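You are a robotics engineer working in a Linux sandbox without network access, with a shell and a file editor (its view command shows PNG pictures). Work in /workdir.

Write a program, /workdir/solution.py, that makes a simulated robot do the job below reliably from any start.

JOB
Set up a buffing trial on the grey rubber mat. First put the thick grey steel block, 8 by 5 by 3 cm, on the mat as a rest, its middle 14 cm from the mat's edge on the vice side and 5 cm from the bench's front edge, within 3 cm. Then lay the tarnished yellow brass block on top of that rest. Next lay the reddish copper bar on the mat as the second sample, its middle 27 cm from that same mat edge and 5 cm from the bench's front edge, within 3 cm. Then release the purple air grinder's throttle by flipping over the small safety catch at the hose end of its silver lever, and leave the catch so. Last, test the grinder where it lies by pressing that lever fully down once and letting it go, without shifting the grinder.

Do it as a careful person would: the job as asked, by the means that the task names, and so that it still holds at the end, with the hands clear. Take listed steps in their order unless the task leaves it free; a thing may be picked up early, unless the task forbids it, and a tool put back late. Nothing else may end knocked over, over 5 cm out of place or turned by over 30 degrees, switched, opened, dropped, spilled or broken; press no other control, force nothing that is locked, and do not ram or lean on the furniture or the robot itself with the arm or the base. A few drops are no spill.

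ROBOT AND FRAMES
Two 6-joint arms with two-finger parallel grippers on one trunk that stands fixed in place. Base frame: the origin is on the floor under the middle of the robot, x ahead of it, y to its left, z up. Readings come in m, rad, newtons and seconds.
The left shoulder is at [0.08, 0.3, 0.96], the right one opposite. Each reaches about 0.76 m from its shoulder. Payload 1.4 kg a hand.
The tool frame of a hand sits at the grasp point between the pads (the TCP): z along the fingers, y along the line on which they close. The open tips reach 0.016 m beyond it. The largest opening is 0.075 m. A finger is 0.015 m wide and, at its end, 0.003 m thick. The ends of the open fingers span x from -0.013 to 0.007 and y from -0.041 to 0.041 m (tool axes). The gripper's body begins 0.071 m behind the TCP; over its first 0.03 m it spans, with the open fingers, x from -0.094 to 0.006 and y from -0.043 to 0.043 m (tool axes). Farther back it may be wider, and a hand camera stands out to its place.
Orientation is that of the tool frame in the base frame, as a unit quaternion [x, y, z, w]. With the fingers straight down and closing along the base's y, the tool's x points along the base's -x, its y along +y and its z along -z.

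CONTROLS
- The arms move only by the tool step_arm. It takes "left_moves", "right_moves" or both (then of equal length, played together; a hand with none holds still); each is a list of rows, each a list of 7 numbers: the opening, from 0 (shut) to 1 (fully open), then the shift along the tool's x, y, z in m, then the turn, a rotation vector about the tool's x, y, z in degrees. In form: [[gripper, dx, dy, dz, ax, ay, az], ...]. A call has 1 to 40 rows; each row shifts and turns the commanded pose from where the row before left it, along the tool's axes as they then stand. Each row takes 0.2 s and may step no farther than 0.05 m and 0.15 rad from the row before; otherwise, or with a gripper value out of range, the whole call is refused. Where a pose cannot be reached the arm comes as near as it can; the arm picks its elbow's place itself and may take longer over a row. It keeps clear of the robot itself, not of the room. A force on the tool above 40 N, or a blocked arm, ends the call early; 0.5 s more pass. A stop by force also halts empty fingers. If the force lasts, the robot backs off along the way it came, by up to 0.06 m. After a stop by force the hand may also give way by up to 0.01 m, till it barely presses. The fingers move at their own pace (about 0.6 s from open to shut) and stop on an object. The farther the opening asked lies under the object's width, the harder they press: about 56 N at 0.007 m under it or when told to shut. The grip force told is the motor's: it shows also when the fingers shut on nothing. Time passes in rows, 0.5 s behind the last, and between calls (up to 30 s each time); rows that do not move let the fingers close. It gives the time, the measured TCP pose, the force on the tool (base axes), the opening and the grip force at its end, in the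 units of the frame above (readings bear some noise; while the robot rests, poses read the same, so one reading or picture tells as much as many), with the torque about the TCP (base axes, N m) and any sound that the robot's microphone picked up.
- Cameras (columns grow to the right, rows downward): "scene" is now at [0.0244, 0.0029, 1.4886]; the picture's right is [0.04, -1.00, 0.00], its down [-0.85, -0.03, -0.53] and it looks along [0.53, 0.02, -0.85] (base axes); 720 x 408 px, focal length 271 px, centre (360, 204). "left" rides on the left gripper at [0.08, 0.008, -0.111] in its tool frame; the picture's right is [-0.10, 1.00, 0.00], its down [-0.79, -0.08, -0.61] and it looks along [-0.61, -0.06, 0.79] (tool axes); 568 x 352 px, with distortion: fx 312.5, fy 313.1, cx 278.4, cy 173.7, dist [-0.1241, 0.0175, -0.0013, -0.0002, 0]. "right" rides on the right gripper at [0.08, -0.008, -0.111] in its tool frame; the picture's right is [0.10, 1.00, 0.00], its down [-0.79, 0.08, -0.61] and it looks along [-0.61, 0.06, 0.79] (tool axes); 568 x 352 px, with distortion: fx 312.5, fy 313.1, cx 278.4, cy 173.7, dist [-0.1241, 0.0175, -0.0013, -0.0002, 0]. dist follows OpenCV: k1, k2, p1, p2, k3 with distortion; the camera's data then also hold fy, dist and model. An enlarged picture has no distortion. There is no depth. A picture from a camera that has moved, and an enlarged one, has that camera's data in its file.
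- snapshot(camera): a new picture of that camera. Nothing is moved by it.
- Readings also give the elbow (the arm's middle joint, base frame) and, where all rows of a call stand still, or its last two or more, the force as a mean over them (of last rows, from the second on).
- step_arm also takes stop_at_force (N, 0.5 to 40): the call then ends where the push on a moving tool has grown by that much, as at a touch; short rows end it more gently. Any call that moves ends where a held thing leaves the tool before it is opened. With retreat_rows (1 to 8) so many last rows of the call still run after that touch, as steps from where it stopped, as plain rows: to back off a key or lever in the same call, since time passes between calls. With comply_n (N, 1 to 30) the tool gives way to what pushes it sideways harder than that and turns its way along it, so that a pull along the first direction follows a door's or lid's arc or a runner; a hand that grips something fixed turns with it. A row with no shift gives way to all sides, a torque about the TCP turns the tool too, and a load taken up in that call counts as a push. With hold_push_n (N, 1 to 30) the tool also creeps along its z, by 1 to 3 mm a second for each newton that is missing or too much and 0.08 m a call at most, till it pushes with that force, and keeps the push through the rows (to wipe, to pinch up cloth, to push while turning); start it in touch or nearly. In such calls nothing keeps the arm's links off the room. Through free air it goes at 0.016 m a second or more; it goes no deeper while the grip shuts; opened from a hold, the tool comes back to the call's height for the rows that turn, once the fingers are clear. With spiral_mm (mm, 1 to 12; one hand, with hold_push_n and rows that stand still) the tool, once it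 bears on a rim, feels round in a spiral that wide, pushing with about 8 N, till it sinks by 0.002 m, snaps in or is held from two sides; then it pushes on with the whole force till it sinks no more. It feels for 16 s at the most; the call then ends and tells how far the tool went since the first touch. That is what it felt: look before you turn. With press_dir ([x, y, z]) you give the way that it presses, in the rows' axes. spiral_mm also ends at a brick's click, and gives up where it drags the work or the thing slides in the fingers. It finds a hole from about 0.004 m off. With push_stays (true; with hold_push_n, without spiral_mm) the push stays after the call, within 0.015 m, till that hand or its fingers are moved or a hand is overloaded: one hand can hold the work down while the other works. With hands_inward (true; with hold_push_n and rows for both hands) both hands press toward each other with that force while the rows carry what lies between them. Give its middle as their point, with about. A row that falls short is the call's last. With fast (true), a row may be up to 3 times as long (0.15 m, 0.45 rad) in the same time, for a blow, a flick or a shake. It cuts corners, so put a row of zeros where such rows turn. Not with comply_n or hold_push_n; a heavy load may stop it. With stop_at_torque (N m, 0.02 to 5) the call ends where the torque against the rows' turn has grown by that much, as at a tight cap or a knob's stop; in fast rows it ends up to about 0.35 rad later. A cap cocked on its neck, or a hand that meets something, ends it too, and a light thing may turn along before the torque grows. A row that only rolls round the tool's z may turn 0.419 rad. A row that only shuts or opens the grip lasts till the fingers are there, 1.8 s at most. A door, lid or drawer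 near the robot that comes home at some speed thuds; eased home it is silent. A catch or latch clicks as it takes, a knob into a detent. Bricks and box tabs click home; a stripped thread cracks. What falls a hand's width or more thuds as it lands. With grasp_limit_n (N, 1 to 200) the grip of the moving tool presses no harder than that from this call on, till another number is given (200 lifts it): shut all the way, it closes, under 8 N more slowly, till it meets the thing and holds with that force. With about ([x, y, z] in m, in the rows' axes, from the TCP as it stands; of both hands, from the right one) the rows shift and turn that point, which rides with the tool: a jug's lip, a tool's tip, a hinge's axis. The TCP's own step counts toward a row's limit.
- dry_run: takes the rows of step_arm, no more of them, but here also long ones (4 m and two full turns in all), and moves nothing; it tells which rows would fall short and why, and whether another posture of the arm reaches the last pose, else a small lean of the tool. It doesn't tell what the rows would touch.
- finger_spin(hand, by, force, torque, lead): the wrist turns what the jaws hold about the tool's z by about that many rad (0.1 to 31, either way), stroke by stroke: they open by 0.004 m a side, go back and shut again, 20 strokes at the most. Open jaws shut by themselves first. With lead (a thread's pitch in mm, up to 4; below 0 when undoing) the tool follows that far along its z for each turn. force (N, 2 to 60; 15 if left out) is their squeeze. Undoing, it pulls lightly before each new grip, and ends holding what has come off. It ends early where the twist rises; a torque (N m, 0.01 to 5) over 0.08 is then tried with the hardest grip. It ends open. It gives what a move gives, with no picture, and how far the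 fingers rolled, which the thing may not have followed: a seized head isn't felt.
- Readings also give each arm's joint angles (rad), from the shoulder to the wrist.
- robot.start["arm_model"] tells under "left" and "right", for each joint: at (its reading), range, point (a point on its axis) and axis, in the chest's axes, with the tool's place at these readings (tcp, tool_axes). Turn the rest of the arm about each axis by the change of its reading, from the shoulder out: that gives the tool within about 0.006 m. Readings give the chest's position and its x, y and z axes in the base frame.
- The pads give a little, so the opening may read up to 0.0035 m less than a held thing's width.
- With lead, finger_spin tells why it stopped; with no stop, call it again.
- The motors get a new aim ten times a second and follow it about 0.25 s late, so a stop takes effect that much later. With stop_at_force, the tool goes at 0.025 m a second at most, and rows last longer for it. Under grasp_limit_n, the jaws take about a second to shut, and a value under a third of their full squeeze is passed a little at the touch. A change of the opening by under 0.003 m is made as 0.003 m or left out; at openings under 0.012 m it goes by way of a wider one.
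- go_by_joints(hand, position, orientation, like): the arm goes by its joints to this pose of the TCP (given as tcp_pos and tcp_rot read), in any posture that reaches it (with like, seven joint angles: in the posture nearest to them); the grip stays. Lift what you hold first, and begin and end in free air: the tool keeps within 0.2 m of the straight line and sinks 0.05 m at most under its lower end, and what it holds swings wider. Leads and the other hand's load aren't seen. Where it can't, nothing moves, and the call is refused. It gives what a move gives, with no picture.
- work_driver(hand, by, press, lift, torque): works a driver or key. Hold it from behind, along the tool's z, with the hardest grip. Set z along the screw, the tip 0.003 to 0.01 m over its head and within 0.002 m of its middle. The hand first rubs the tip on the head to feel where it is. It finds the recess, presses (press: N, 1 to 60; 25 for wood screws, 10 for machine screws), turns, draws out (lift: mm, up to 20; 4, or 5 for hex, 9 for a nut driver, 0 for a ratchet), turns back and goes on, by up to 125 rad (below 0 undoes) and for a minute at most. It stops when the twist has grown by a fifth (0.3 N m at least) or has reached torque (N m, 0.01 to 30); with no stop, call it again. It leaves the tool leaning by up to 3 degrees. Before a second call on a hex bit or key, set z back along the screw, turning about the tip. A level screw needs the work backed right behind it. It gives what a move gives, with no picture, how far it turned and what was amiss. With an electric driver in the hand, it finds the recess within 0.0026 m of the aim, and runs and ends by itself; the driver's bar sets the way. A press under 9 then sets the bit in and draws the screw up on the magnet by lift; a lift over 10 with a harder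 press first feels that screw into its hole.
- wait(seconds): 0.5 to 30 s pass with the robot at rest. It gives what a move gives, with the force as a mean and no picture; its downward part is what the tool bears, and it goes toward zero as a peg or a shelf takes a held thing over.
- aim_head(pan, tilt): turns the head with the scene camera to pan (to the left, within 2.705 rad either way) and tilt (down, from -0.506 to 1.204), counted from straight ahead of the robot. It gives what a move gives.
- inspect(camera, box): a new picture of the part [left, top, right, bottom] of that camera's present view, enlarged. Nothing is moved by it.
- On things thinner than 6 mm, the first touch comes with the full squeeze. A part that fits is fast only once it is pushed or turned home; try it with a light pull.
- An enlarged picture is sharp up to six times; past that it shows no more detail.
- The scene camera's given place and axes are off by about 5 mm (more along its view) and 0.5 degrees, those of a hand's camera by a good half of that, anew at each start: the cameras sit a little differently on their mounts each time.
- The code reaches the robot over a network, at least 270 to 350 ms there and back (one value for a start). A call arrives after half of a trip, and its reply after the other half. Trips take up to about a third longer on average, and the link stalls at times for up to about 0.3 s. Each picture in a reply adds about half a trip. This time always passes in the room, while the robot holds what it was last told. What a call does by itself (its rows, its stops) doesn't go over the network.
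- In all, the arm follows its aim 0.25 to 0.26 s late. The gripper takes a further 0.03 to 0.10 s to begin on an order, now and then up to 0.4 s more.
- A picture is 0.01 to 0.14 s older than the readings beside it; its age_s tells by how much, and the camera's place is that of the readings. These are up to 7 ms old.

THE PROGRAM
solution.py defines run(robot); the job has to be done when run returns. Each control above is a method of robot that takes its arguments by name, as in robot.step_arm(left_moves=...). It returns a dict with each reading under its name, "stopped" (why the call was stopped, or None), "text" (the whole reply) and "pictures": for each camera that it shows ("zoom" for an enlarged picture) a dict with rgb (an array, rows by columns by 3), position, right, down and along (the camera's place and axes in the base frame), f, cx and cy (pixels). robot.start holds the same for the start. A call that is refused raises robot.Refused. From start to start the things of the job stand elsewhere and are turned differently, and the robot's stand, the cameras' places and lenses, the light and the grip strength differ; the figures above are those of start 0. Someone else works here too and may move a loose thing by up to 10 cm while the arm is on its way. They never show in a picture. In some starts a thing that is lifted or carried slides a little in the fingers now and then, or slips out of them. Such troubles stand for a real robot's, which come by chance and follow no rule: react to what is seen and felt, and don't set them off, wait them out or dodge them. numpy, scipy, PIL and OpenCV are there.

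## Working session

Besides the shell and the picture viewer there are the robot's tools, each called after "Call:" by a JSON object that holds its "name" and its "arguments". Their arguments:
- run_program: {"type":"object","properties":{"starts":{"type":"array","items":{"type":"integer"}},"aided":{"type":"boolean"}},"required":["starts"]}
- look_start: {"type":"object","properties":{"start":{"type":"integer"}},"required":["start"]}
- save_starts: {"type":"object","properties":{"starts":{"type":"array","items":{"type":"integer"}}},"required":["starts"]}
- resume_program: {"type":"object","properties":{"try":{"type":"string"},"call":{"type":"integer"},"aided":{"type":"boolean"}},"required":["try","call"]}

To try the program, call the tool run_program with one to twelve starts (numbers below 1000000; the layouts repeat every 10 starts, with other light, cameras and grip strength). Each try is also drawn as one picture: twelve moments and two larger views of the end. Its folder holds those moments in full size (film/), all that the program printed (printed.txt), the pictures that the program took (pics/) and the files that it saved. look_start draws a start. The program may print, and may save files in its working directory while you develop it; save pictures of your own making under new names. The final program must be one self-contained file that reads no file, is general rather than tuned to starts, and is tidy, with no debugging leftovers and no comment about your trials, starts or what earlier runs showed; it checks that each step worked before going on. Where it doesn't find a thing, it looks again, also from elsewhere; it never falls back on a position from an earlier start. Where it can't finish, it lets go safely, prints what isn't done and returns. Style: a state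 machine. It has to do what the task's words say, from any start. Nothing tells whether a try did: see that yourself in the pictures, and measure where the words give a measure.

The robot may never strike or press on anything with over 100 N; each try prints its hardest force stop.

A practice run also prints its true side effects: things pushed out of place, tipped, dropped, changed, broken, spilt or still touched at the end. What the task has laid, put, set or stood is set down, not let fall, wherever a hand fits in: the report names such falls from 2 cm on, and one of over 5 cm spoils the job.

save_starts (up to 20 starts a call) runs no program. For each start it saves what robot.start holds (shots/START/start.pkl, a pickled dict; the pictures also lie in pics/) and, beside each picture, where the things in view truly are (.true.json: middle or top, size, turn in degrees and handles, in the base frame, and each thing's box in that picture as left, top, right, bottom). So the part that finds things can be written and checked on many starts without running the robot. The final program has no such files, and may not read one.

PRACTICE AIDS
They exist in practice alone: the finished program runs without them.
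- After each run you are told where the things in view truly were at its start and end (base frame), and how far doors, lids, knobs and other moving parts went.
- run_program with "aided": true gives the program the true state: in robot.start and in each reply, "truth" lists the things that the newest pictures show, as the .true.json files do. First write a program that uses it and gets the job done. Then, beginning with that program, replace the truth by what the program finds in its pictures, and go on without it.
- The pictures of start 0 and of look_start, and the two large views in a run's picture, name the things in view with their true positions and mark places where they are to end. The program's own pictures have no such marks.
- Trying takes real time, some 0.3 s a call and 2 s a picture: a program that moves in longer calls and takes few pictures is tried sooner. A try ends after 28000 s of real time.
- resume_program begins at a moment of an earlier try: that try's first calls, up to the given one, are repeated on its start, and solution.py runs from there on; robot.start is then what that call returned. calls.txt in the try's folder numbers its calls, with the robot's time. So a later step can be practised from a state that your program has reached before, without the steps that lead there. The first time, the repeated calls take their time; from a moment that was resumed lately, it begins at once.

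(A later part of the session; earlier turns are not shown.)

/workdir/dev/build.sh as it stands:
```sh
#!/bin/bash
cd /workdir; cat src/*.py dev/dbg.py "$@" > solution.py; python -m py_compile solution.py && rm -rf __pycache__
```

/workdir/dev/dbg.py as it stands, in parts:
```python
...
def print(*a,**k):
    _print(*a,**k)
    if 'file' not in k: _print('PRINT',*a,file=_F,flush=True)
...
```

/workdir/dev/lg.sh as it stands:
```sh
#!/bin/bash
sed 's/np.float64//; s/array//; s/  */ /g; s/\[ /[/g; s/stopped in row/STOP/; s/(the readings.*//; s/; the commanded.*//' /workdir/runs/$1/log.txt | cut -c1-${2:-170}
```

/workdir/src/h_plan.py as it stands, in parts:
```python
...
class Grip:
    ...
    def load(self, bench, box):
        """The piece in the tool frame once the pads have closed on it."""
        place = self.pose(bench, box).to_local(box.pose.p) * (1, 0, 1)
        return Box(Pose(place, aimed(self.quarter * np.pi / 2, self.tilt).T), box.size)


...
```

```bash
cd /workdir && sed -n 150,200p src/c_find.py; cat src/g_sight.py; dev/lg.sh 051_start106 200 | grep -n "SURVEY\|confirm\|PLAN\|PRINT\|LOAD\|REFIND" | sed -n 96,125p
```

```text
def colour_support(view, name, box, grey):
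    """How much of the box's outline the piece's colour fills, and how much it spills around it."""
    hull = cv2.convexHull(view.project(box.corners()).astype(np.float32))[:, 0]
    rim = np.concatenate([np.linspace(a, b, 6, endpoint=False) for a, b in zip(hull, np.roll(hull, 1, 0))])
    middle = view.project(box.pose.p)
    shares = []
    for scales in ((0.25, 0.5, 0.7, 0.85), (1.2, 1.35)):
        pixels = middle + np.array(scales)[:, None, None] * (rim - middle)
        shown = view.shows(pixels)
        shares.append((likeness(sample(view.tones, pixels), name, grey) * shown).sum() / max(shown.sum(), 1))
    return shares


def fit_piece(view, name, box, grey, reaches=(5, 3, 2), **options):
    """The box drawn onto the picture's edges, and how well it then fits (0 to 1)."""
    shape = Box(flat_pose(0, 0, 0, 0), box.size)
    pose, firm, seen = fit_flat(view, box.pose, shape.edges, reaches, **options)
    box = Box(pose, box.size)
    lines, _ = box.edges(view.pose.p)
    on_top = lines[..., 2].min(axis=1) > box.pose.p[2]
    firm = max(firm, edge_support(view, lines, np.where(on_top, 1.0, 0.3))[0])
    inside, around = colour_support(view, name, box, grey)
    spill = 0.0 if name == "steel" else around
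    return box, firm * min(1.0, seen / 0.6) * min(1.0, 0.4 + 1.5 * inside) * (1 - 0.6 * spill)


def grinder_outline(eye):
    """Flanks and rings of the grinder as seen from eye, in its frame. The lever hides its top."""
    facing, distance = np.arctan2(eye[2], eye[1]), max(np.hypot(eye[1], eye[2]), 0.03)
    lines = []
    for (x0, r0), (x1, r1) in GRINDER_FLANKS:
        for angle in facing + np.array([-1, 1]) * np.arccos(r0 / distance):
            if np.sin(angle) < 0.5 or not -0.08 < x0 < 0.03 or (np.sin(facing) < 0.55 and x0 > -0.05):
                lines.append([(x, r * np.cos(angle), r * np.sin(angle)) for x, r in ((x0, r0), (x1, r1))])
    for x, r in GRINDER_RINGS:
        angles = facing + np.linspace(-0.85, 0.85, 5 if r > 0.01 else 3) * np.arccos(r / distance)
        ring = np.column_stack([np.full(len(angles), x), r * np.cos(angles), r * np.sin(angles)])
        lines += [[a, b] for a, b in zip(ring, ring[1:]) if a[2] + b[2] < 0.036 or x > 0]
    return np.array(lines), np.ones(len(lines))


def lever_outline(eye):
    """The lever's two long edges as seen from eye, in the grinder's frame."""
    lines = []
    for y in (-0.0058, 0.0058):
        edge = [(x, y, z - 0.0022 * (eye[1] / y > 1)) for x, z in LEVER_TOP]
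        lines += list(zip(edge, edge[1:]))
    return np.array(lines), np.ones(len(lines))



# ---------------------------------------------------------------- the hand cameras

def finger_outline(opening):
    """The fingers' edges near their tips, in the tool frame."""
    lines = []
    for side in (-1, 1):
        inner = side * opening / 2
        lines += [[(0.006, inner + side * 0.0032, 0.011), (0.006, inner + side * 0.007, -0.015)],
                  [(-0.037, inner, -0.024), (-0.0055, inner, 0.011)]][::side]
    return np.array(lines)


def hand_picture(arm):
    """A picture from the hand and its camera's pose in the tool frame."""
    arm.rest()
    height, width = np.shape(arm.robot.start["pictures"][arm.side]["rgb"])[:2]
    view = View(arm.robot.inspect(camera=arm.side, box=[0, 0, width, height])["pictures"]["zoom"])
    return view, arm.reading.inverse() @ view.pose


def calibrate_mount(arm):
    """Finds where the camera sits on the hand, from the dark open fingers before a lighter ground."""
    view, camera = hand_picture(arm)
    lines = finger_outline(arm.width)
    points = np.linspace(lines[:, 0], lines[:, 1], 10, axis=1)
    ends = view.project(lines, camera)
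    normals = unit(ends[:, 1] - ends[:, 0])[:, ::-1] * (-1, 1)
    others = ends.mean(axis=1)[[1, 0, 3, 2]]
    normals *= np.sign(((ends.mean(axis=1) - others) * normals).sum(axis=1))[:, None]
    ticks = np.arange(-0.009, 0.0091, 0.0006)
    mounts = np.array(list(itertools.product(ticks, ticks, ticks)))
    pixels = view.project(points - mounts[:, None, None], camera)
    light = view.tones[..., 0]
    step = sample(light, pixels + 1.5 * normals[:, None]) - sample(light, pixels - 1.5 * normals[:, None])
    score = np.tanh(step / 0.4).mean(axis=(1, 2)) - 0.004 * ((mounts / 0.003) ** 2).sum(axis=1)
    if score.max() > 0.3:
        arm.mount = fit_edges(view, lines, np.ones(4), camera.moved, np.full(3, 0.003), mounts[score.argmax()], (2, 2))


def hand_view(arm):
    """The hand's picture at the pose now believed, with the hand itself masked out."""
    view, camera = hand_picture(arm)
    view.pose = arm.pose @ camera.moved(arm.mount)
    for side in (-1, 1):
        for upper, lower in zip(FINGER, FINGER[1:]):
            view.hide(arm.pose.to_world([(x, side * (arm.width / 2 + out), z) for z, far, thick in (upper, lower)
                                         for x in (0.006, far) for out in (0, thick)]))
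    view.hide(arm.pose.to_world(list(itertools.product((-0.094, 0.008), (-0.06, 0.06), (-0.052, -0.1)))))
    return view


def likely_shifts(view, lines, weights, reach=50, count=4):
    """The shifts in the picture that lay these lines best on its edges."""
    ends = view.project(lines)
    score = np.zeros((2 * reach + 1,) * 2, np.float32)
    for (a, b), weight in zip(ends, weights):
        length = np.linalg.norm(b - a)
        points = np.linspace(a, b, int(np.clip(length / 5, 2, 30)))
        points = points[view.shows(points, -reach / 2)]
        if len(points) > 1:
            normal = np.float32((b - a)[::-1] * (-1, 1) / length)
            slope = view.slopes[0] * normal[0] + view.slopes[1] * normal[1]
            slope *= 1 - view.hidden[..., None]
            patches = [cv2.getRectSubPix(slope, score.shape, tuple(point.tolist())) for point in points]
            firm = firmness(np.mean(patches, axis=0) * 0.6)
            score += weight * np.sqrt(len(points)) * ndimage.maximum_filter(firm, 5)
    score = cv2.GaussianBlur(score, (0, 0), 2)
    shifts = []
    for _ in range(count):
        row, column = np.unravel_index(score.argmax(), score.shape)
        shifts.append(np.array([column - reach, row - reach]))
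        score[max(row - 8, 0):row + 9, max(column - 8, 0):column + 9] = 0
    return shifts


def match_hand(arm, view, bench, focus, without=()):
    """Lays the known edges on the hand's picture and so corrects the hand's pose and the view's."""
    lines, weights = bench.landmarks(view.pose.p, without)
    ahead = (view.pose.to_local(lines)[..., 2] > 0.04).all(axis=1)
    lines, weights = lines[ahead], weights[ahead]
    weights = weights / (1 + (np.linalg.norm(lines.mean(axis=1) - focus, axis=1) / 0.25) ** 2)
    tcp, depth = arm.pose.p, view.pose.to_local(focus)[2]

    def camera_at(step):
        return view.pose.nudged(step, tcp)

    def attempt(shift, reaches):
        start = np.r_[-view.pose.R[:, :2] @ shift * depth / view.f, 0, 0, 0]
        step = fit_edges(view, lines, weights, camera_at, spread, start, reaches)
        firm, _ = edge_support(view, lines, weights, camera_at(step))
        return firm - 0.004 * ((step / spread) ** 2).sum(), step

    spread = np.repeat((0.004, 0.01) if arm.matched else (0.01, 0.04), 3)
    shifts = [np.zeros(2)] + likely_shifts(view, lines, weights)
    fit, step = max((attempt(shift, reaches) for shift in shifts for reaches in ((12, 8, 5, 3, 2), (5, 3, 2))),
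                    key=lambda entry: entry[0])
    if fit < (0.55 if arm.matched else 0.62):
        return False
    arm.calibration.correct(arm.flexed, arm.pose.nudged(step, tcp))
    arm.matched = True
    view.pose = camera_at(step)
    return True


def refind_piece(view, bench, name, lenient):
    """The piece where the hand's matched picture shows it; None if it is not near its known place.
    If lenient, a faint outline there will do, as in glare or shade."""
    known, grey = bench.pieces[name], bench.grey_in(view)
    box, fit = fit_piece(view, name, known, grey, (4, 3, 2), spread=(0.004, 0.004, 1e-5, 0.06))
    if fit < 0.85:
        others = bench.candidates(view, name, known.size, known.pose.p, 0.07, grey)
        if others and others[0][1] > max(fit + 0.1, 0.65):
            box, fit = others[0]
    if fit < 0.55:
        return known if lenient and fit > 0.3 else None
    return Box(Pose(box.pose.p, yawed(known.pose.yaw + wrap(box.pose.yaw - known.pose.yaw, np.pi))), known.size)


def refind_load(arm, view, load):
    """The held piece in the tool frame, after it may have slid or swung between the pads."""
    camera = arm.pose.inverse() @ view.pose
    lines, weights = load.edges(camera.p)

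    def motion(state):
        return np.array([state[0], state[1], state[2], 0, state[3], 0])
    fits = []
    for sink, swing in itertools.product((0.0, 0.005, 0.01), (0.0, -0.2, 0.2)):
        start = np.r_[arm.pose.R.T @ (-sink * UP), swing]
        state = fit_edges(view, lines, weights, lambda state: camera.nudged(-motion(state), load.pose.p),
                          np.array([0.005, 0.001, 0.005, 0.1]), start, (12, 7, 4, 2))
        box = Box(load.pose.nudged(motion(state), load.pose.p), load.size)
        fits.append((edge_support(view, *box.edges(camera.p), camera)[0] - 0.2 * abs(state[3]), box))
    firm, box = max(fits, key=lambda entry: entry[0])
    return box if firm > 0.6 else load

186:PLAN brass a0 left q 2 t49 s0 l0 to [52.6 -146.9 48. ] 98 2s
190:REFIND brass (([-0.4, 3.9, 0. ]), (-0.6), np.float64(0.79))
199:LOAD d27 [0.3 -1.8 -0.7] [-0. 3.1 0. ] 0.99
201:REFIND steel (([-2.6, -1.8, 0. ]), (0.7), np.float64(0.61))
208: confirm brass 0.64 [-2. -0.2 0. ]
209: confirm steel 0.5 [3.3 -0.4 -0. ]
210: confirm steel 0.68 [-1.3 -1.6 0. ]
211: confirm steel 0.55 [1. 3.1 0. ]
212: confirm steel 0.47 [-0.2 0.4 -0. ]
213: confirm brass 0.46 [23.1 -5. -30. ]
214: confirm brass 0.62 [-0.9 -1.8 -0. ]
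215: confirm brass 0.6 [-0.1 -0.8 0. ]
216: confirm brass 0.6 [2.1 -2. 0. ]
217: confirm brass 0.6 [-0.6 -2. 0. ]
218: confirm brass 0.61 [-0.5 -0.9 0. ]
219: confirm brass 0.6 [2. -2.1 0. ]
220: confirm brass 0.55 [-0.7 -0.5 -0. ]
221: confirm brass 0.54 [-1.2 -0.4 0. ]
222: confirm brass 0.54 [-0.9 -0.5 0. ]
223: confirm brass 0.46 [0.3 2.4 -0. ]
224: confirm brass 0.54 [-0.6 2.1 -0. ]
225: confirm brass 0.53 [-0.4 -0.3 0. ]
226: confirm copper 0.83 [-0.1 -0. 0. ]
227:SURVEY d29 59s edge [447.1 65. 880. ] -0.5 vice [6.3 324.6 0. ] grinder (([160.7, -91.2, 29. ]), '77 roll 1 lean -14') steel[5.1 -148.5 23. ]88 brass[72.5 -163.6 18. ]-83 copper[115.2 198.5 8. ]-1
228:PLAN DRAG steel a0 right q 0 t35 s0 l0 to [16.4 -104.9 23. ] 88 21s
232:REFIND steel (([38.2, -44.9, 0. ]), (-86.3), np.float64(0.72))
233:PRINT reach: the steel is no longer where it was
236: confirm steel 0.28 [-0.3 -2.8 0. ]
237: confirm steel 0.59 [1.1 -3.2 -0. ]
238: confirm steel 0.48 [-0.2 -1.4 0. ]
```

```bash
cd /workdir && cat dev/pics.py; ls runs/051_start106/pics | grep png | sed -n 1,400p | tr '\n' ' ' | cut -c1-2200; ls runs/051_start106
```

```text
import sys,glob
from PIL import Image, ImageDraw
run=sorted(glob.glob('/workdir/runs/*'+sys.argv[1]))[-1]; cols=int(sys.argv[2])
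ims=[]
for k in sys.argv[3:]:
    for f in sorted(glob.glob(f'{run}/d{int(k):02d}_*.png' if k.isdigit() else f'{run}/{k}')):
        i=Image.open(f).convert('RGB'); ImageDraw.Draw(i).text((4,4),f.split('/')[-1],fill=(255,255,0)); ims.append(i)
w=min(i.width for i in ims); ims=[i.resize((w,i.height*w//i.width),Image.LANCZOS) if i.width!=w else i for i in ims]; h=max(i.height for i in ims)
M=Image.new('RGB',(w*cols,h*((len(ims)+cols-1)//cols)))
for k,i in enumerate(ims): M.paste(i,((k%cols)*w,(k//cols)*h))
M.save('/tmp/a.png')
000_left.png 000_right.png 000_scene.png 006_zoom.png 013_zoom.png 016_scene.png 017_zoom.png 018_zoom.png 019_zoom.png 020_zoom.png 021_zoom.png 023_zoom.png 024_zoom.png 025_zoom.png 026_zoom.png 027_zoom.png 029_zoom.png 030_zoom.png 031_zoom.png 032_zoom.png 034_zoom.png 035_zoom.png 036_zoom.png 037_zoom.png 038_zoom.png 041_scene.png 042_zoom.png 043_zoom.png 044_zoom.png 045_zoom.png 046_zoom.png 048_zoom.png 049_zoom.png 050_zoom.png 051_zoom.png 053_zoom.png 054_zoom.png 055_zoom.png 056_zoom.png 057_zoom.png 059_zoom.png 064_zoom.png 071_zoom.png 078_zoom.png 086_zoom.png 091_zoom.png 103_zoom.png 112_zoom.png 113_zoom.png 114_zoom.png 115_zoom.png 116_zoom.png 117_zoom.png 118_zoom.png 119_zoom.png 120_zoom.png 121_zoom.png 123_zoom.png 124_zoom.png 125_zoom.png 126_zoom.png 131_zoom.png 135_zoom.png 148_zoom.png 157_zoom.png 158_zoom.png 159_zoom.png 160_zoom.png 161_zoom.png 162_zoom.png 163_zoom.png 164_zoom.png 165_zoom.png 166_zoom.png 168_zoom.png 169_zoom.png 170_zoom.png 171_zoom.png 172_zoom.png 173_zoom.png 174_zoom.png 175_zoom.png 176_zoom.png 177_zoom.png 182_zoom.png 186_zoom.png 196_zoom.png 204_zoom.png 205_zoom.png 206_zoom.png 207_zoom.png 208_zoom.png 209_zoom.png 210_zoom.png 211_zoom.png 216_zoom.png 219_zoom.png 220_zoom.png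 221_zoom.png 222_zoom.png 223_zoom.png 224_zoom.png 225_zoom.png 226_zoom.png 231_zoom.png 236_zoom.png 246_zoom.png 254_zoom.png 255_zoom.png 256_zoom.png 257_zoom.png 258_zoom.png 259_zoom.png 260_zoom.png 261_zoom.png 262_zoom.png 264_zoom.png 265_zoom.png 266_zoom.png 267_zoom.png 268_zoom.png 269_zoom.png 270_zoom.png 271_zoom.png 272_zoom.png 273_zoom.png 274_zoom.png 275_zoom.png 280_zoom.png 283_zoom.png 284_zoom.png 285_zoom.png 286_zoom.png 287_zoom.png 288_zoom.png 289_zoom.png 290_zoom.png 292_zoom.png 293_zoom.png 294_zoom.png 295_zoom.png 296_zoom.png 297_zoom.png 298_zoom.png 299_zoom.png 300_zoom.png 305_zoom.png 308_zoom.png 309_zoom.png 310_zoom.png 311_zoom.png 312_zoom.png 313_zoom.png 314_zoom.png 315_zoom.png 316_zoom.png 317_zoom.png 318_zoom.png 319_zoom.png 320_zoom.png 321_zoom.png 322_zoom.png 323_zoom.png 324_zoom.png 325_zoom.png 330_zoom.png 334_zoom.png 335_zoom.png 336_zoom.png
calls.txt
d01_mount.png
d02_mount.png
d03_survey.png
d04_survey.png
d05_match.png
d06_match.png
d07_match.png
d08_match.png
d09_match.png
d10_load.png
d11_match.png
d12_survey.png
d13_match.png
d14_match.png
d15_load.png
d16_match.png
d17_survey.png
d18_match.png
d19_match.png
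d20_load.png
d21_match.png
d22_survey.png
d23_match.png
d24_survey.png
d25_match.png
d26_match.png
d27_load.png
d28_match.png
d29_survey.png
d30_match.png
d31_survey.png
d32_match.png
d33_survey.png
d34_match.png
d35_survey.png
d36_match.png
d37_survey.png
d38_match.png
d39_match.png
d40_survey.png
d41_match.png
d42_survey.png
d43_match.png
d44_survey.png
d45_match.png
d46_survey.png
d47_match.png
d48_survey.png
d49_match.png
d50_match.png
d51_survey.png
d52_match.png
d53_match.png
d54_survey.png
film
film.png
log.pkl
log.txt
pics
printed.txt
solution.py
```

```bash
cd /workdir && python dev/pics.py 051_start106 2 pics/017_zoom.png pics/020_zoom.png pics/205_zoom.png pics/206_zoom.png pics/256_zoom.png pics/257_zoom.png
```

```text
(no output)
```

View /tmp/a.png

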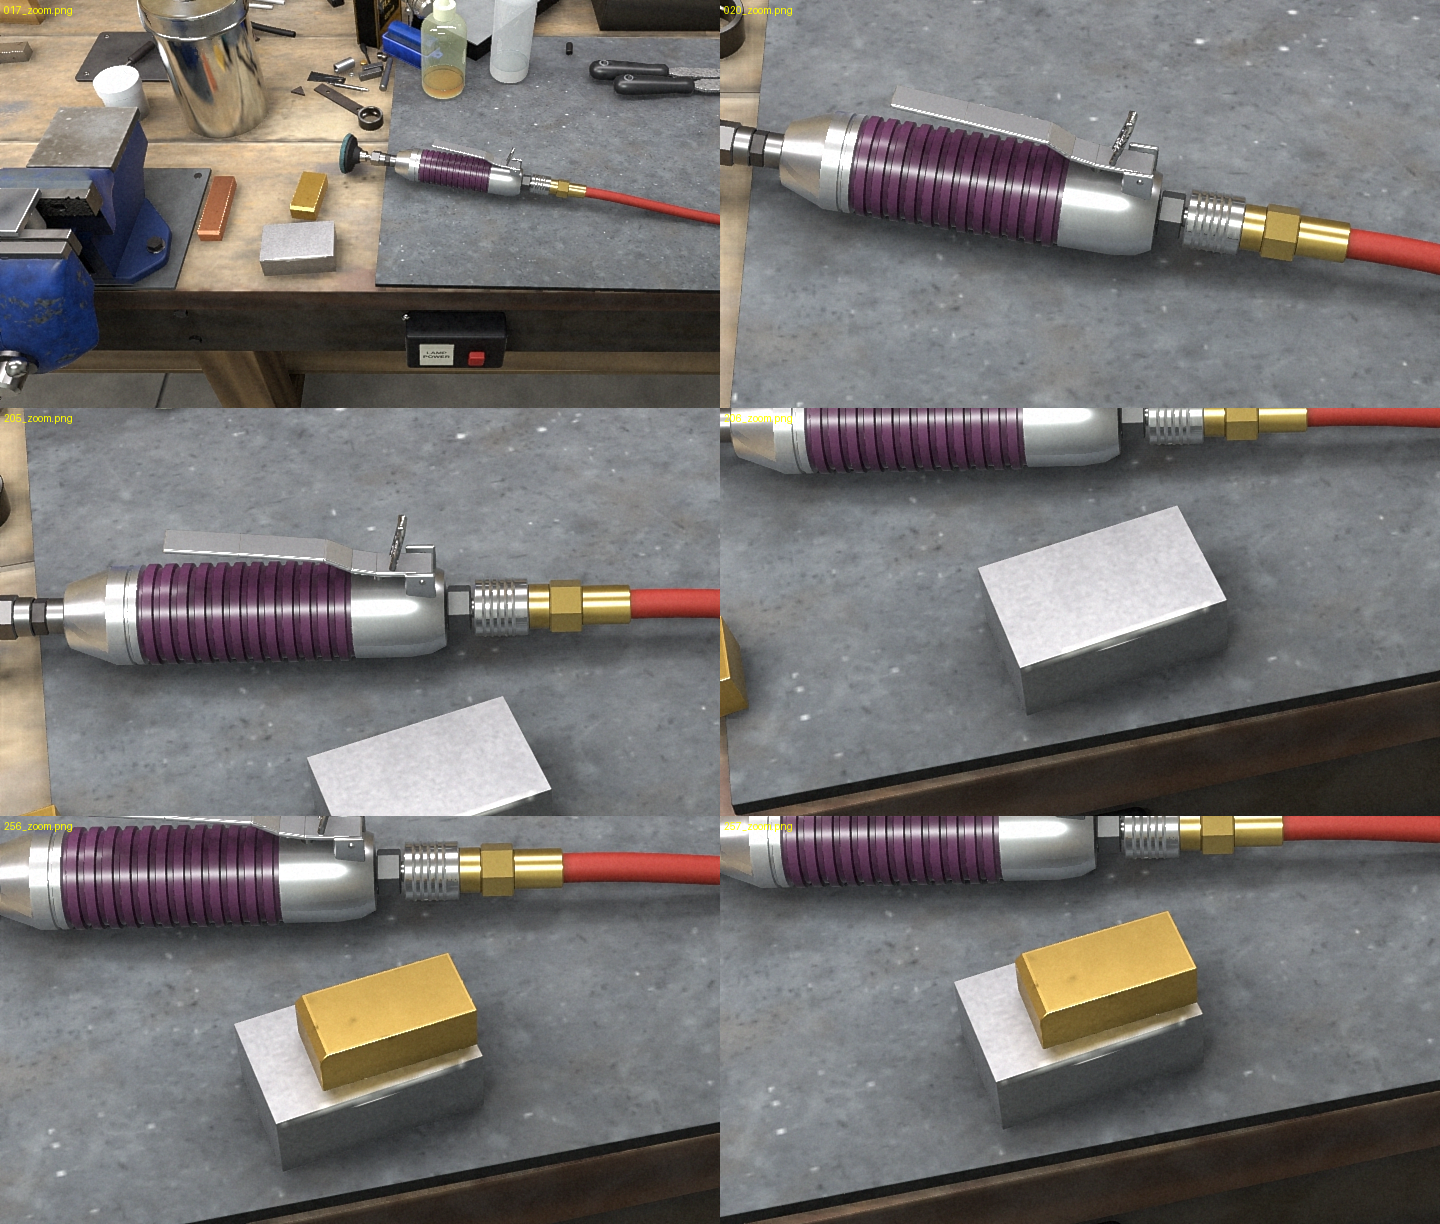

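```bash
cd /workdir && ls runs | wc -l; ls runs/051_start106/pics | head -12; cat runs/051_start106/pics/206_zoom.json; echo; sed -n 200,210p runs/051_start106/calls.txt | cut -c1-200; ls shots | tr '\n' ' '; du -sh runs; df -h /workdir | tail -1; ls dev; cat dev/py.sh
```

```text
116
000_left.json
000_left.png
000_right.json
000_right.png
000_scene.json
000_scene.png
006_zoom.json
006_zoom.png
013_zoom.json
013_zoom.png
016_scene.json
016_scene.png
{"position": [0.032, -0.0198, 1.5012], "right": [-0.2464, -0.9692, 0.0], "down": [-0.7282, 0.1851, -0.6599], "along": [0.6395, -0.1626, -0.7514], "f": 1986.4, "cx": 528.0, "cy": 84.0, "age_s": 0.025}
200 446.9 s step_arm
201 448.4 s step_arm
202 450.1 s step_arm
203 451.8 s step_arm
204 453.5 s step_arm
205 457.1 s step_arm
206 460.5 s step_arm
207 461.9 s wait
208 462.3 s inspect
209 467.1 s step_arm
210 468.8 s step_arm
0 1 10 11 12 13 14 15 16 17 18 19 2 3 4 5 6 7 8 9 4.6G	runs
/dev/vda        252G  6.0G   76G   8% /
base.py
build.sh
dbg.py
draw.py
fails.pkl
final_v1.py
kin.py
lg.sh
lib.py
mont.py
pics.py
py.sh
resume.py
show.py
sum.sh
t_err.py
t_moved.py
t_plan.py
trace.py
util.py
#!/bin/bash
# usage: py.sh script.py [args]
cd /workdir; s=$1; shift
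cat src/*.py dev/draw.py $s > /tmp/_run_$$.py; python /tmp/_run_$$.py "$@"
```

View /workdir/runs/050_start103/film.png

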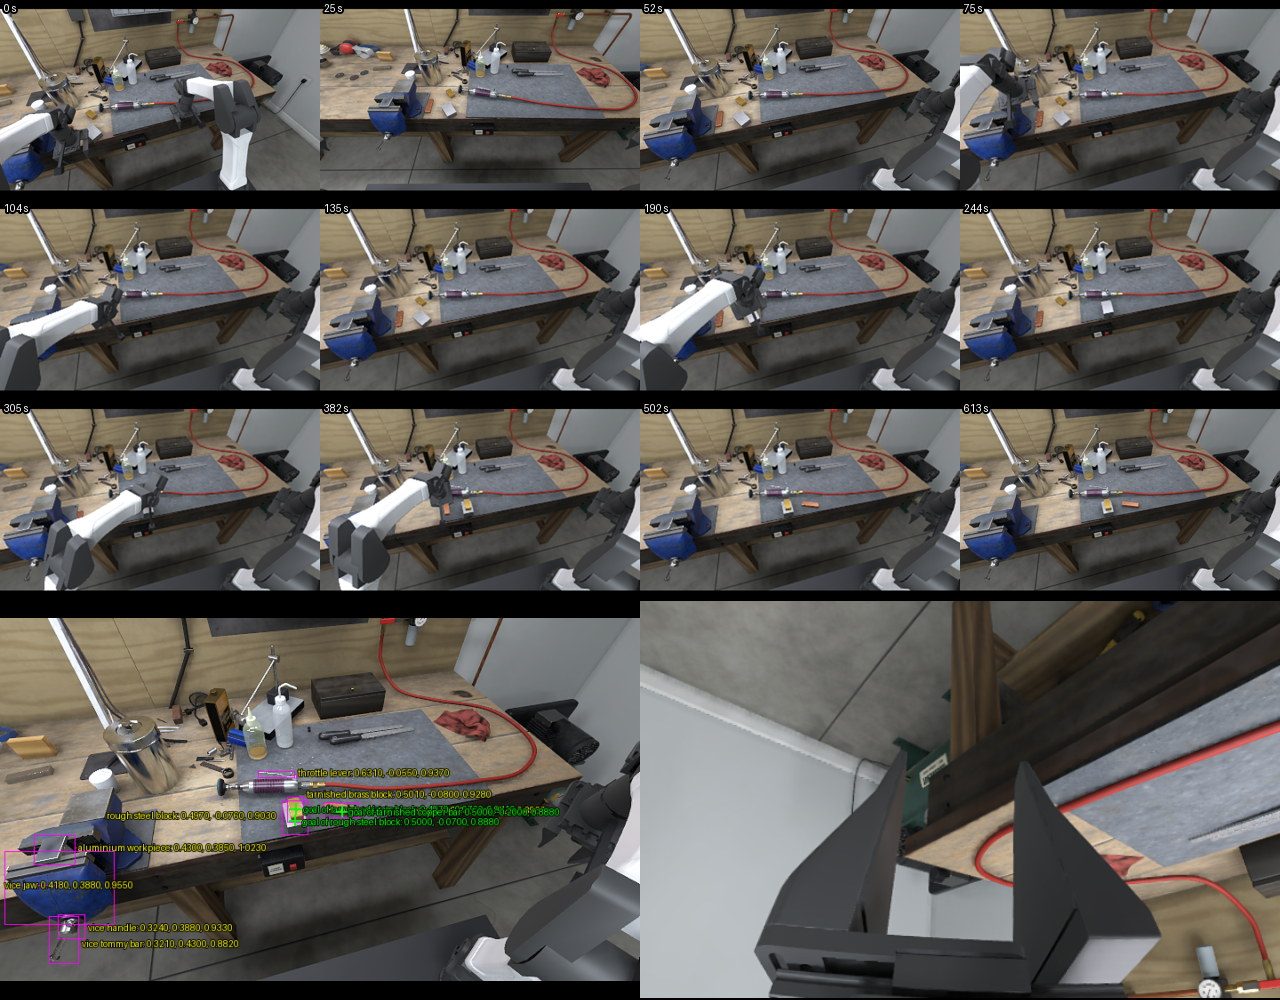

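```bash
cd /workdir && cat > /tmp/ls.py <<'E'
import sys,glob,json,os
for f in sorted(glob.glob(f'/workdir/runs/{sys.argv[1]}/pics/*_zoom.json')):
    d=json.load(open(f)); p=d['position']
    k=os.path.basename(f)[:3]
    if p[2]>1.4:
        if d['f']<1200: print(k+'O',end=' ')
    else: print(k+'H',end=' ')
print()
E
python /tmp/ls.py 050_start103; python /tmp/ls.py 050_start106; python /tmp/ls.py 050_start100; cat runs/050_start103/printed.txt | uniq -c | cut -c1-150; cat src/e_arm.py
```

```text
006H 012H 016O 018O 041O 043O 063H 070H 075H 089O 101H 106H 120O 132H 136H 148H 157O 169H 174H 185H 193O 204H 209H 220H 228O 240H 244H 253H 261O 268O 275O 282O 290O 298O 305O 312O 320O 327O 334O 342O 349O 357O 364O 372O 379O 386O 393O 400O 408O 415O 422O 
006H 013H 017O 019O 044H 049H 062H 072O 085H 090H 101H 110O 123H 127H 144O 160H 166H 178H 186O 200H 204H 215H 223O 242H 246H 255H 262O 282H 285O 301H 305H 310O 322H 326O 341H 344O 359H 363H 374H 381O 393O 401O 409O 418O 426O 434O 443O 451O 459O 467O 476O 484O 492O 501O 509O 517O 525O 534O 542O 
006H 012H 016O 018O 036H 041H 052H 062O 072H 077H 083O 092H 098H 110O 129H 134H 146O 159H 164H 176O 195H 199H 211O 219O 220O 221O 230H 235H 241H 247H 251O 253O 
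      1 lift: the left arm was stopped in row 22 (left hand): the held thing left the tool; the commanded pose is now the measured one
      1 carry: the left arm was stopped in row 8 (left hand): the held thing left the tool; the commanded pose is now the measured one
     22 pinch: no hand can reach the grinder safely
      1 Not done: catch, lever

# ---------------------------------------------------------------- moving an arm

class Setback(Exception):
    """A step did not go as planned; the state machine looks again and retries."""


class Arm:
    """One arm. Its methods take true poses. `aim` is the reading asked for, `command` the same with
    allowances for friction and for `push`."""

    FLEX = 0.055  # the share of the arm's give that its readings miss

    def __init__(self, robot, side):
        self.robot, self.side = robot, side
        self.linkage = Linkage(robot.start["arm_model"][side], np.array(robot.start["chest position"]))
        self.calibration, self.mount = Calibration(self.linkage), np.zeros(3)
        self.matched = self.halted = False
        self.take(robot.start)
        self.opening = self.width
        self.resume()

    def resume(self):
        """Goes on from where the arm was halted."""
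        self.aim = self.command = self.reading
        self.push, self.sliding = np.zeros(3), np.zeros(6)

    def take(self, reply):
        def of(key):
            return np.array(reply[f"{self.side}_{key}"], float)
        self.reading = Pose(of("tcp_pos"), Rotation.from_quat(of("tcp_rot")).as_matrix())
        self.width = float(of("width"))
        self.clicked = any(line.startswith("heard") and "click" in line for line in reply.get("text", "").splitlines())

    @property
    def flexed(self):
        return self.linkage.braced(self.reading, -self.FLEX * self.push)

    @property
    def pose(self):
        return self.calibration.as_true(self.flexed)

    @property
    def tip(self):
        return self.pose.to_world(TIP)

    def aim_for(self, pose):
        return Pose(*self.calibration.as_read(pose.p, pose.R))

    def solve(self, p, R):
        return self.linkage.solve(*self.calibration.as_read(p, R))

    def rows(self, aims, pushes):
        """The rows for these aims and pushes, each with the state that it leaves the arm in.
        The allowance for friction is changed over gradually, lest the arm jump."""
        last, former, turning, sliding = self.command, self.aim, self.sliding, self.sliding
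        waiting = list(zip(aims, pushes))
        while waiting or np.abs(turning - sliding).max() > 0.01:
            aim, push = waiting.pop(0) if waiting else (former, pushes[-1])
            turning, former = self.linkage.sliding(turning, former, aim), aim
            sliding = sliding + np.clip(turning - sliding, -0.5, 0.5)
            braced = self.linkage.braced(aim, push * (1 + self.FLEX), sliding)
            for command in map(Pose, *between(last, braced, 0.045, 0.14)):
                step, last = last.inverse() @ command, command
                row = [self.opening / FULL_OPENING, *step.p.tolist(), *np.degrees(turn_vector(step.R)).tolist()]
                yield row, (command, aim, push, sliding)

    def play(self, aims, pushes=None, **options):
        """Goes through these aims, exerting one push (N) at each or else the present one."""
        steps = list(self.rows(aims, [self.push] * len(aims) if pushes is None else pushes))
        for first in range(0, len(steps), 40):
            rows, states = zip(*steps[first:first + 40])
            try:
                reply = self.robot.step_arm(**{f"{self.side}_moves": list(rows)}, **options)
            except self.robot.Refused as refusal:
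                raise Setback(f"a move was refused: {refusal}") from refusal
            self.take(reply)
            if reply["stopped"]:
                self.halted = True
                self.resume()
                raise Setback(f"the {self.side} arm was {reply['stopped']}")
            short = re.search(r"out of reach.*?row (\d+)", reply["text"])
            played = int(short[1]) if short else len(rows)
            self.command, self.aim, self.push, self.sliding = states[played - 1]
            if played < len(rows) and np.linalg.norm(self.aim.p - aims[-1].p) > 0.01:
                raise Setback(f"the {self.side} arm cannot reach that far")

    def follow(self, route, step=0.025):
        """Moves through true poses in free air, easing in and out of each leg. A hand that rests
        far from its aim shows that a stop has left the command elsewhere than reckoned."""
        drift = self.aim.inverse() @ self.reading
        astray = np.linalg.norm(drift.p) > 0.015 or np.linalg.norm(turn_vector(drift.R)) > 0.05
        if self.halted and astray and not self.push.any():
            self.resume()
        aims, last = [], self.aim
        for pose in route:
            goal = self.aim_for(pose)
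            spin = turn_vector(goal.R @ last.R.T)
            size = max(np.linalg.norm(goal.p - last.p) / step, np.linalg.norm(spin) / min(0.12, 5 * step))
            paces = np.ones(max(1, int(np.ceil(size + 0.8 * (size > 1)))))
            paces[[0, -1]] = 0.6 if len(paces) > 2 else 1
            for share in np.cumsum(paces) / paces.sum():
                aims.append(Pose(last.p + share * (goal.p - last.p), turn(share * spin) @ last.R))
            last = goal
        self.play(aims)

    def aims_toward(self, goal, gain, step):
        lack = self.flexed.step_to(self.aim_for(goal))
        return list(map(Pose, *between(self.aim, self.aim.nudged(gain * lack, self.aim.p), step, 0.04)))

    def close_in(self, goal, gain=1.0, step=0.005, **options):
        """Moves on by what the readings still lack of the goal, which works off the joints' lag.
        An overshoot shows that the allowance for friction is too large."""
        lack = goal.p - self.pose.p
        self.play(self.aims_toward(goal, gain, step), **options)
        size = np.linalg.norm(lack)
        if size < 0.012 and (self.pose.p - goal.p) @ lack > 0.002 * size:
            self.linkage.drag = max(0.4, 0.8 * self.linkage.drag)

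    def check_near(self, goal):
        if np.linalg.norm(goal.p - self.pose.p) > 0.03:
            raise Setback(f"the {self.side} hand does not get where it is sent")

    def settle(self, goal, within=0.0015, tries=3):
        for _ in range(tries):
            self.check_near(goal)
            if np.linalg.norm(goal.p - self.pose.p) > within:
                self.close_in(goal, 0.8)

    def approach(self, contact, back=(0.03, 0.008)):
        """Goes in along the fingers, feeling for anything in the way."""
        for distance in back:
            self.close_in(contact.moved(-distance * contact.R[:, 2]), stop_at_force=25)
        self.close_in(contact, stop_at_force=25)
        self.settle(contact, tries=2)

    def lift(self, level, height, weight):
        """Takes up a load's weight and raises it, all in one call: a call that ends with much
        push on a load that still touches counts as blocked."""
        count = 3 + int(weight / 0.7)
        rising = between(self.aim, self.aim_for(level.moved(0.004 * UP)), 1, 0.012)
        aims = list(map(Pose, *rising))
        aims += [aims[-1]] * (count - len(aims))
        pushes = list(np.linspace(self.push, weight * UP, len(aims) + 1)[1:])
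        aims += [aims[-1].moved(z * UP) for z in np.linspace(0, height - 0.004, 7)[1:]]
        self.play(aims, pushes + [weight * UP] * 6)

    def sink(self, contact, heights):
        """Closes in on these heights over the contact. Each step leads well downward, since a laden
        arm that sticks in a small correction counts as blocked."""
        for height in heights:
            goal = contact.moved(min(height, self.pose.p[2] - contact.p[2] - 0.009) * UP)
            self.close_in(goal, step=0.006)
            self.check_near(goal)

    def bear_down(self, poses, forces):
        """Goes through true poses, pressing down with one force (N) at each."""
        self.play([self.aim_for(pose) for pose in poses], np.outer(forces, -UP))

    def relax(self, aims=()):
        """Goes through these aims, then lets the push die away; so a load comes to rest softly."""
        shares = 1 - np.linspace(0, 1, 3 + int(np.linalg.norm(self.push) / 0.8))[1:] ** 1.5
        self.play([*aims] + [aims[-1] if aims else self.aim] * len(shares),
                  np.outer(np.r_[np.ones(len(aims)), shares], self.push))

    def lower(self):
        """Goes down until the load is borne by something."""
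        for _ in range(12):
            height = self.pose.p[2]
            self.play([self.aim.moved(-z * UP) for z in (0.004, 0.008, 0.012, 0.016)])
            if height - self.pose.p[2] < 0.004:
                return

    def rest(self):
        """Waits until the hand has stopped swinging."""
        for _ in range(4):
            before = self.reading.p
            self.take(self.robot.wait(seconds=0.5))
            if np.linalg.norm(self.reading.p - before) < 0.001:
                return

    def set_opening(self, opening):
        self.opening = float(np.clip(opening, 0, FULL_OPENING))
        self.play([self.aim])

    def parked(self, swing=1.0):
        """A pose drawn back from the bench and swung outward, out of the head camera's way."""
        heading = swing * np.radians(55) * np.sign(self.linkage.base[1])
        place = self.linkage.base + yawed(heading) @ (0.21 + 0.02 * swing, 0, 0.10)
        return self.calibration.as_true(Pose(place, aimed(heading, np.radians(20))))

    def withdraw(self):
        """The first move, before anything is known: straight back from the bench, up, then aside."""
        self.set_opening(0.03)
        ahead = self.parked(0.0)
        back = Pose(np.array([ahead.p[0], *self.pose.p[1:]]), self.pose.R)
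        self.follow([back, Pose(np.array([*back.p[:2], ahead.p[2]]), ahead.R), self.parked(0.5), self.parked()])
```

```bash
cd /workdir && python dev/pics.py 050_start103 3 pics/{043,089,120,132,136,148,157,185,193,228,253,261}_zoom.png
```

```text
(no output)
```

View /tmp/a.png

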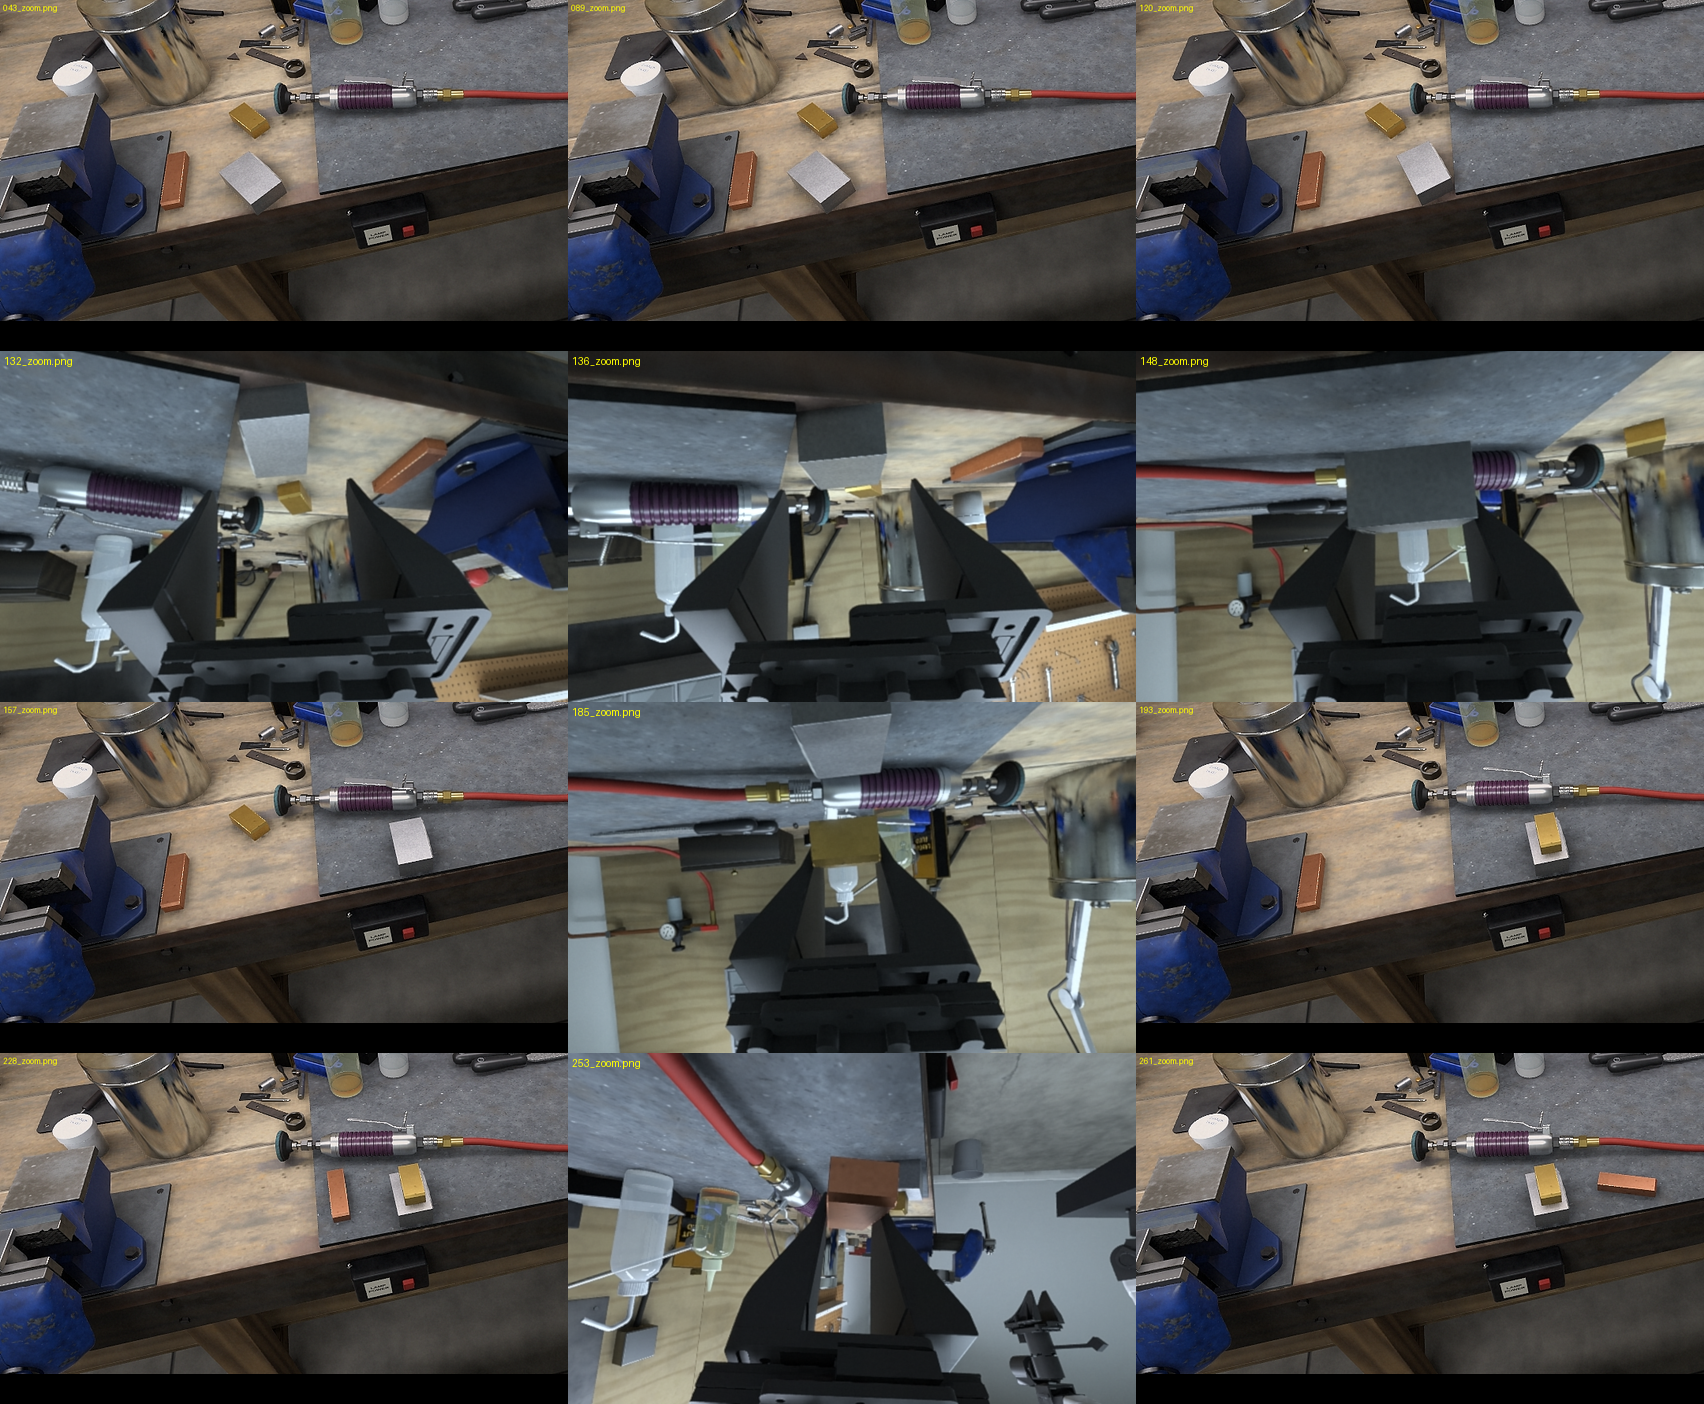

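```bash
cd /workdir && grep -n "" runs/050_start103/calls.txt | sed -n 100,175p | cut -d: -f2 | sed 's/ s / /; s/step_arm/S/; s/inspect/I/; s/wait/W/' | tr '\n' ';'; echo; head -3 runs/050_start103/calls.txt; cat dev/resume.py; cat src/d_body.py | sed -n 120,204p; sed -n 1,22p src/h_plan.py
```

```text
100 180.1 I;101 180.7 I;102 181.3 I;103 181.9 I;104 182.6 I;105 185.0 S;106 190.1 S;107 191.4 W;108 191.8 I;109 195.3 S;110 197.1 S;111 198.4 W;112 198.8 I;113 202.9 S;114 204.8 S;115 206.1 S;116 207.8 S;117 209.5 S;118 211.3 S;119 216.6 S;120 221.1 S;121 222.4 W;122 222.8 I;123 226.8 S;124 228.4 S;125 233.0 S;126 234.7 S;127 236.8 S;128 243.6 S;129 244.0 I;130 244.7 I;131 246.3 I;132 247.4 I;133 248.1 I;134 248.7 I;135 249.4 I;136 250.0 I;137 257.7 S;138 263.7 S;139 265.1 W;140 265.4 I;141 273.8 S;142 275.7 S;143 277.0 W;144 277.5 I;145 281.0 S;146 282.9 S;147 284.2 S;148 285.9 S;149 287.5 S;150 289.6 S;151 293.6 S;152 299.5 S;153 300.9 W;154 301.2 I;155 305.4 S;156 307.1 S;157 310.1 S;158 311.5 S;159 313.6 S;160 320.6 S;161 321.0 I;162 321.6 I;163 323.1 I;164 323.8 I;165 324.9 I;166 325.6 I;167 326.2 I;168 330.9 S;169 336.5 S;170 337.9 W;171 338.2 I;172 343.6 S;173 346.1 S;174 347.5 W;175 347.8 I;
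1 1.3 s step_arm
2 8.3 s step_arm
3 9.6 s step_arm
def _resumed(robot,k,src=None,lean=None):
    s=_pk.load(open(f'/workdir/shots/{k%20}/start.pkl','rb'))
    robot.start.setdefault('arm_model',s['arm_model']); robot.start['pictures']=s['pictures']
    job=_T['job']=Job(robot); job.ROUNDS=_T.get('rounds',9)
    def begin():
        for arm in job.arms: arm.set_opening(FULL_OPENING); calibrate_mount(arm)
        job.bench=job.head.find_bench()
        if src:
            b=[m for t,m in _pk.load(open(f'/workdir/runs/{src}/log.pkl','rb')) if t=='match'][-1]['bench']
            job.bench.pieces={n:Box(Pose(*x[0]),x[1]) for n,x in b['pieces'].items()}
        return job.survey
    job.begin=begin
    return job
        spare, _, (_, elbow, joint, _, _), _ = self.posture(p, R)
        return spare, np.stack([joint + share * (elbow - joint) for share in (0, 0.2, 0.4, 0.6)], axis=-2)


class Calibration:
    """How far a hand truly is from its readings. Part of that comes from the joints' zeros and so
    changes with the posture; the rest is taken to stay as last seen."""

    PRIOR = np.r_[np.radians([1.2, 0.5, 0.5, 2.5, 1.5, 1.5]), np.repeat((0.006, 0.009), 3)]
    DRIFT = np.r_[np.zeros(6), np.repeat((0.0015, 0.005), 3)]

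    def __init__(self, linkage):
        self.linkage = linkage
        self.flaws, self.doubt = np.zeros(12), np.diag(self.PRIOR ** 2)

    def error(self, p, R):
        return self.flaws[:6] @ self.linkage.joints(p, R)[2] + self.flaws[6:]

    def as_read(self, p, R):
        error = self.error(p, R)
        return p - error[..., :3], turn(-error[..., 3:]) @ R

    def as_true(self, reading):
        pose = reading
        for _ in range(3):
            pose = reading.nudged(self.error(pose.p, pose.R), reading.p)
        return pose

    def correct(self, reading, pose):
        """Takes in that the hand, at this reading, was seen at this pose."""
        effects = np.vstack([self.linkage.joints(pose.p, pose.R)[2], np.eye(6)])
        self.doubt += np.diag(self.DRIFT ** 2)
        gain = self.doubt @ effects @ np.linalg.inv(effects.T @ self.doubt @ effects)
        self.flaws += gain @ (reading.step_to(pose) - self.flaws @ effects)
        self.doubt -= gain @ effects.T @ self.doubt


def clearance(boxes, p, R, balls, forearm=None, doubt=0.0):
    """For stacks of tool poses, the least gap between the balls and the boxes. A doubt about the
    tool's orientation (rad) takes off more of it the farther a ball is from the fingertips."""
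    points = p[:, None] + balls[:, :3] @ R.transpose(0, 2, 1)
    radii = balls[:, 3] + doubt * np.linalg.norm(balls[:, :3], axis=1)
    if forearm is not None:
        points = np.concatenate([points, forearm], axis=1)
        radii = np.r_[radii, [0.045] * forearm.shape[1]]
    gap = np.full(len(p), 0.06)
    for box in boxes:
        near = np.flatnonzero(box.distance(p) < 0.4)
        if len(near):
            gap[near] = np.minimum(gap[near], (box.distance(points[near]) - radii).min(axis=1))
    return gap


def between(a, b, step=0.012, swing=0.07):
    """Evenly spaced poses from a (left out) to b, as stacks of places and axes."""
    spin = turn_vector(b.R @ a.R.T)
    count = int(np.ceil(max(np.linalg.norm(b.p - a.p) / step, np.linalg.norm(spin) / swing, 1)))
    shares = np.arange(1, count + 1)[:, None] / count
    return a.p + shares * (b.p - a.p), turn(shares * spin) @ a.R


def cheapest_route(nodes, costs, passable):
    """The cheapest way from nodes[0] to nodes[1], straightened; legs are tested once they are wanted."""
    costs, tested = costs.copy(), set()
    for _ in range(120):
        total, before = dijkstra(costs, indices=0, return_predecessors=True)
        if not np.isfinite(total[1]):
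            return None
        order = [1]
        while order[0] != 0:
            order.insert(0, before[order[0]])
        legs = set(zip(order, order[1:]))
        blocked = {(a, b) for a, b in legs - tested if not passable(nodes[a], nodes[b])}
        tested |= legs - blocked
        for a, b in blocked:
            costs[a, b] = np.inf
        if not blocked:
            ahead, route = [nodes[k] for k in order], []
            while len(ahead) > 1:
                reach = next(k for k in range(len(ahead) - 1, 0, -1) if k == 1 or passable(ahead[0], ahead[k]))
                ahead = ahead[reach:]
                route.append(ahead[0])
            return route
    return None


# ---------------------------------------------------------------- planning

TILTS = np.radians([15, 22, 29, 35, 40, 45, 49, 53])
# Ways to meet a piece that is not square to the hand: (skew about the upright, sideways lean).
SLANTS = np.radians([(0, 0), (10, 0), (-10, 0), (20, 0), (-20, 0), (0, 6), (0, -6), (0, 12), (0, -12),
                     (12, 7), (12, -7), (-12, 7), (-12, -7), (22, 11), (22, -11), (-22, 11), (-22, -11)])
SLACKS = (0.0105, 0.006)  # between each open finger and the piece
TIP_GAP = 0.003
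STANDOFF = 0.06
LIFT = 0.03
DRAG = 0.045
MOST_SAG = 0.104  # an arm that hangs farther below its command counts as blocked
CHANCE = np.random.default_rng(0)


@dataclass
class Grip:
    """A way to hold a piece: heading in quarter turns from its length, and tilt. If the hand comes
    skewed or leaning, the closing pads turn the piece square to them. The pads lie `ahead` of its middle."""
    arm: Arm
    quarter: int
```

```bash
cd /workdir && cat > /tmp/e1.py <<'E'
def experiment(robot):
    s=robot.start
    for k in ('left_tcp_pos','left_tcp_rot','left_width','left_ft_force'): print(k,s[k])
    print(Rotation.from_quat(s['left_tcp_rot']).as_euler('ZXY',degrees=True))
    robot.inspect(camera='scene',box=[200,100,480,260])
    robot.snapshot(camera='left')
E
dev/build.sh dev/trace.py /tmp/e1.py
```

```text
(no output)
```

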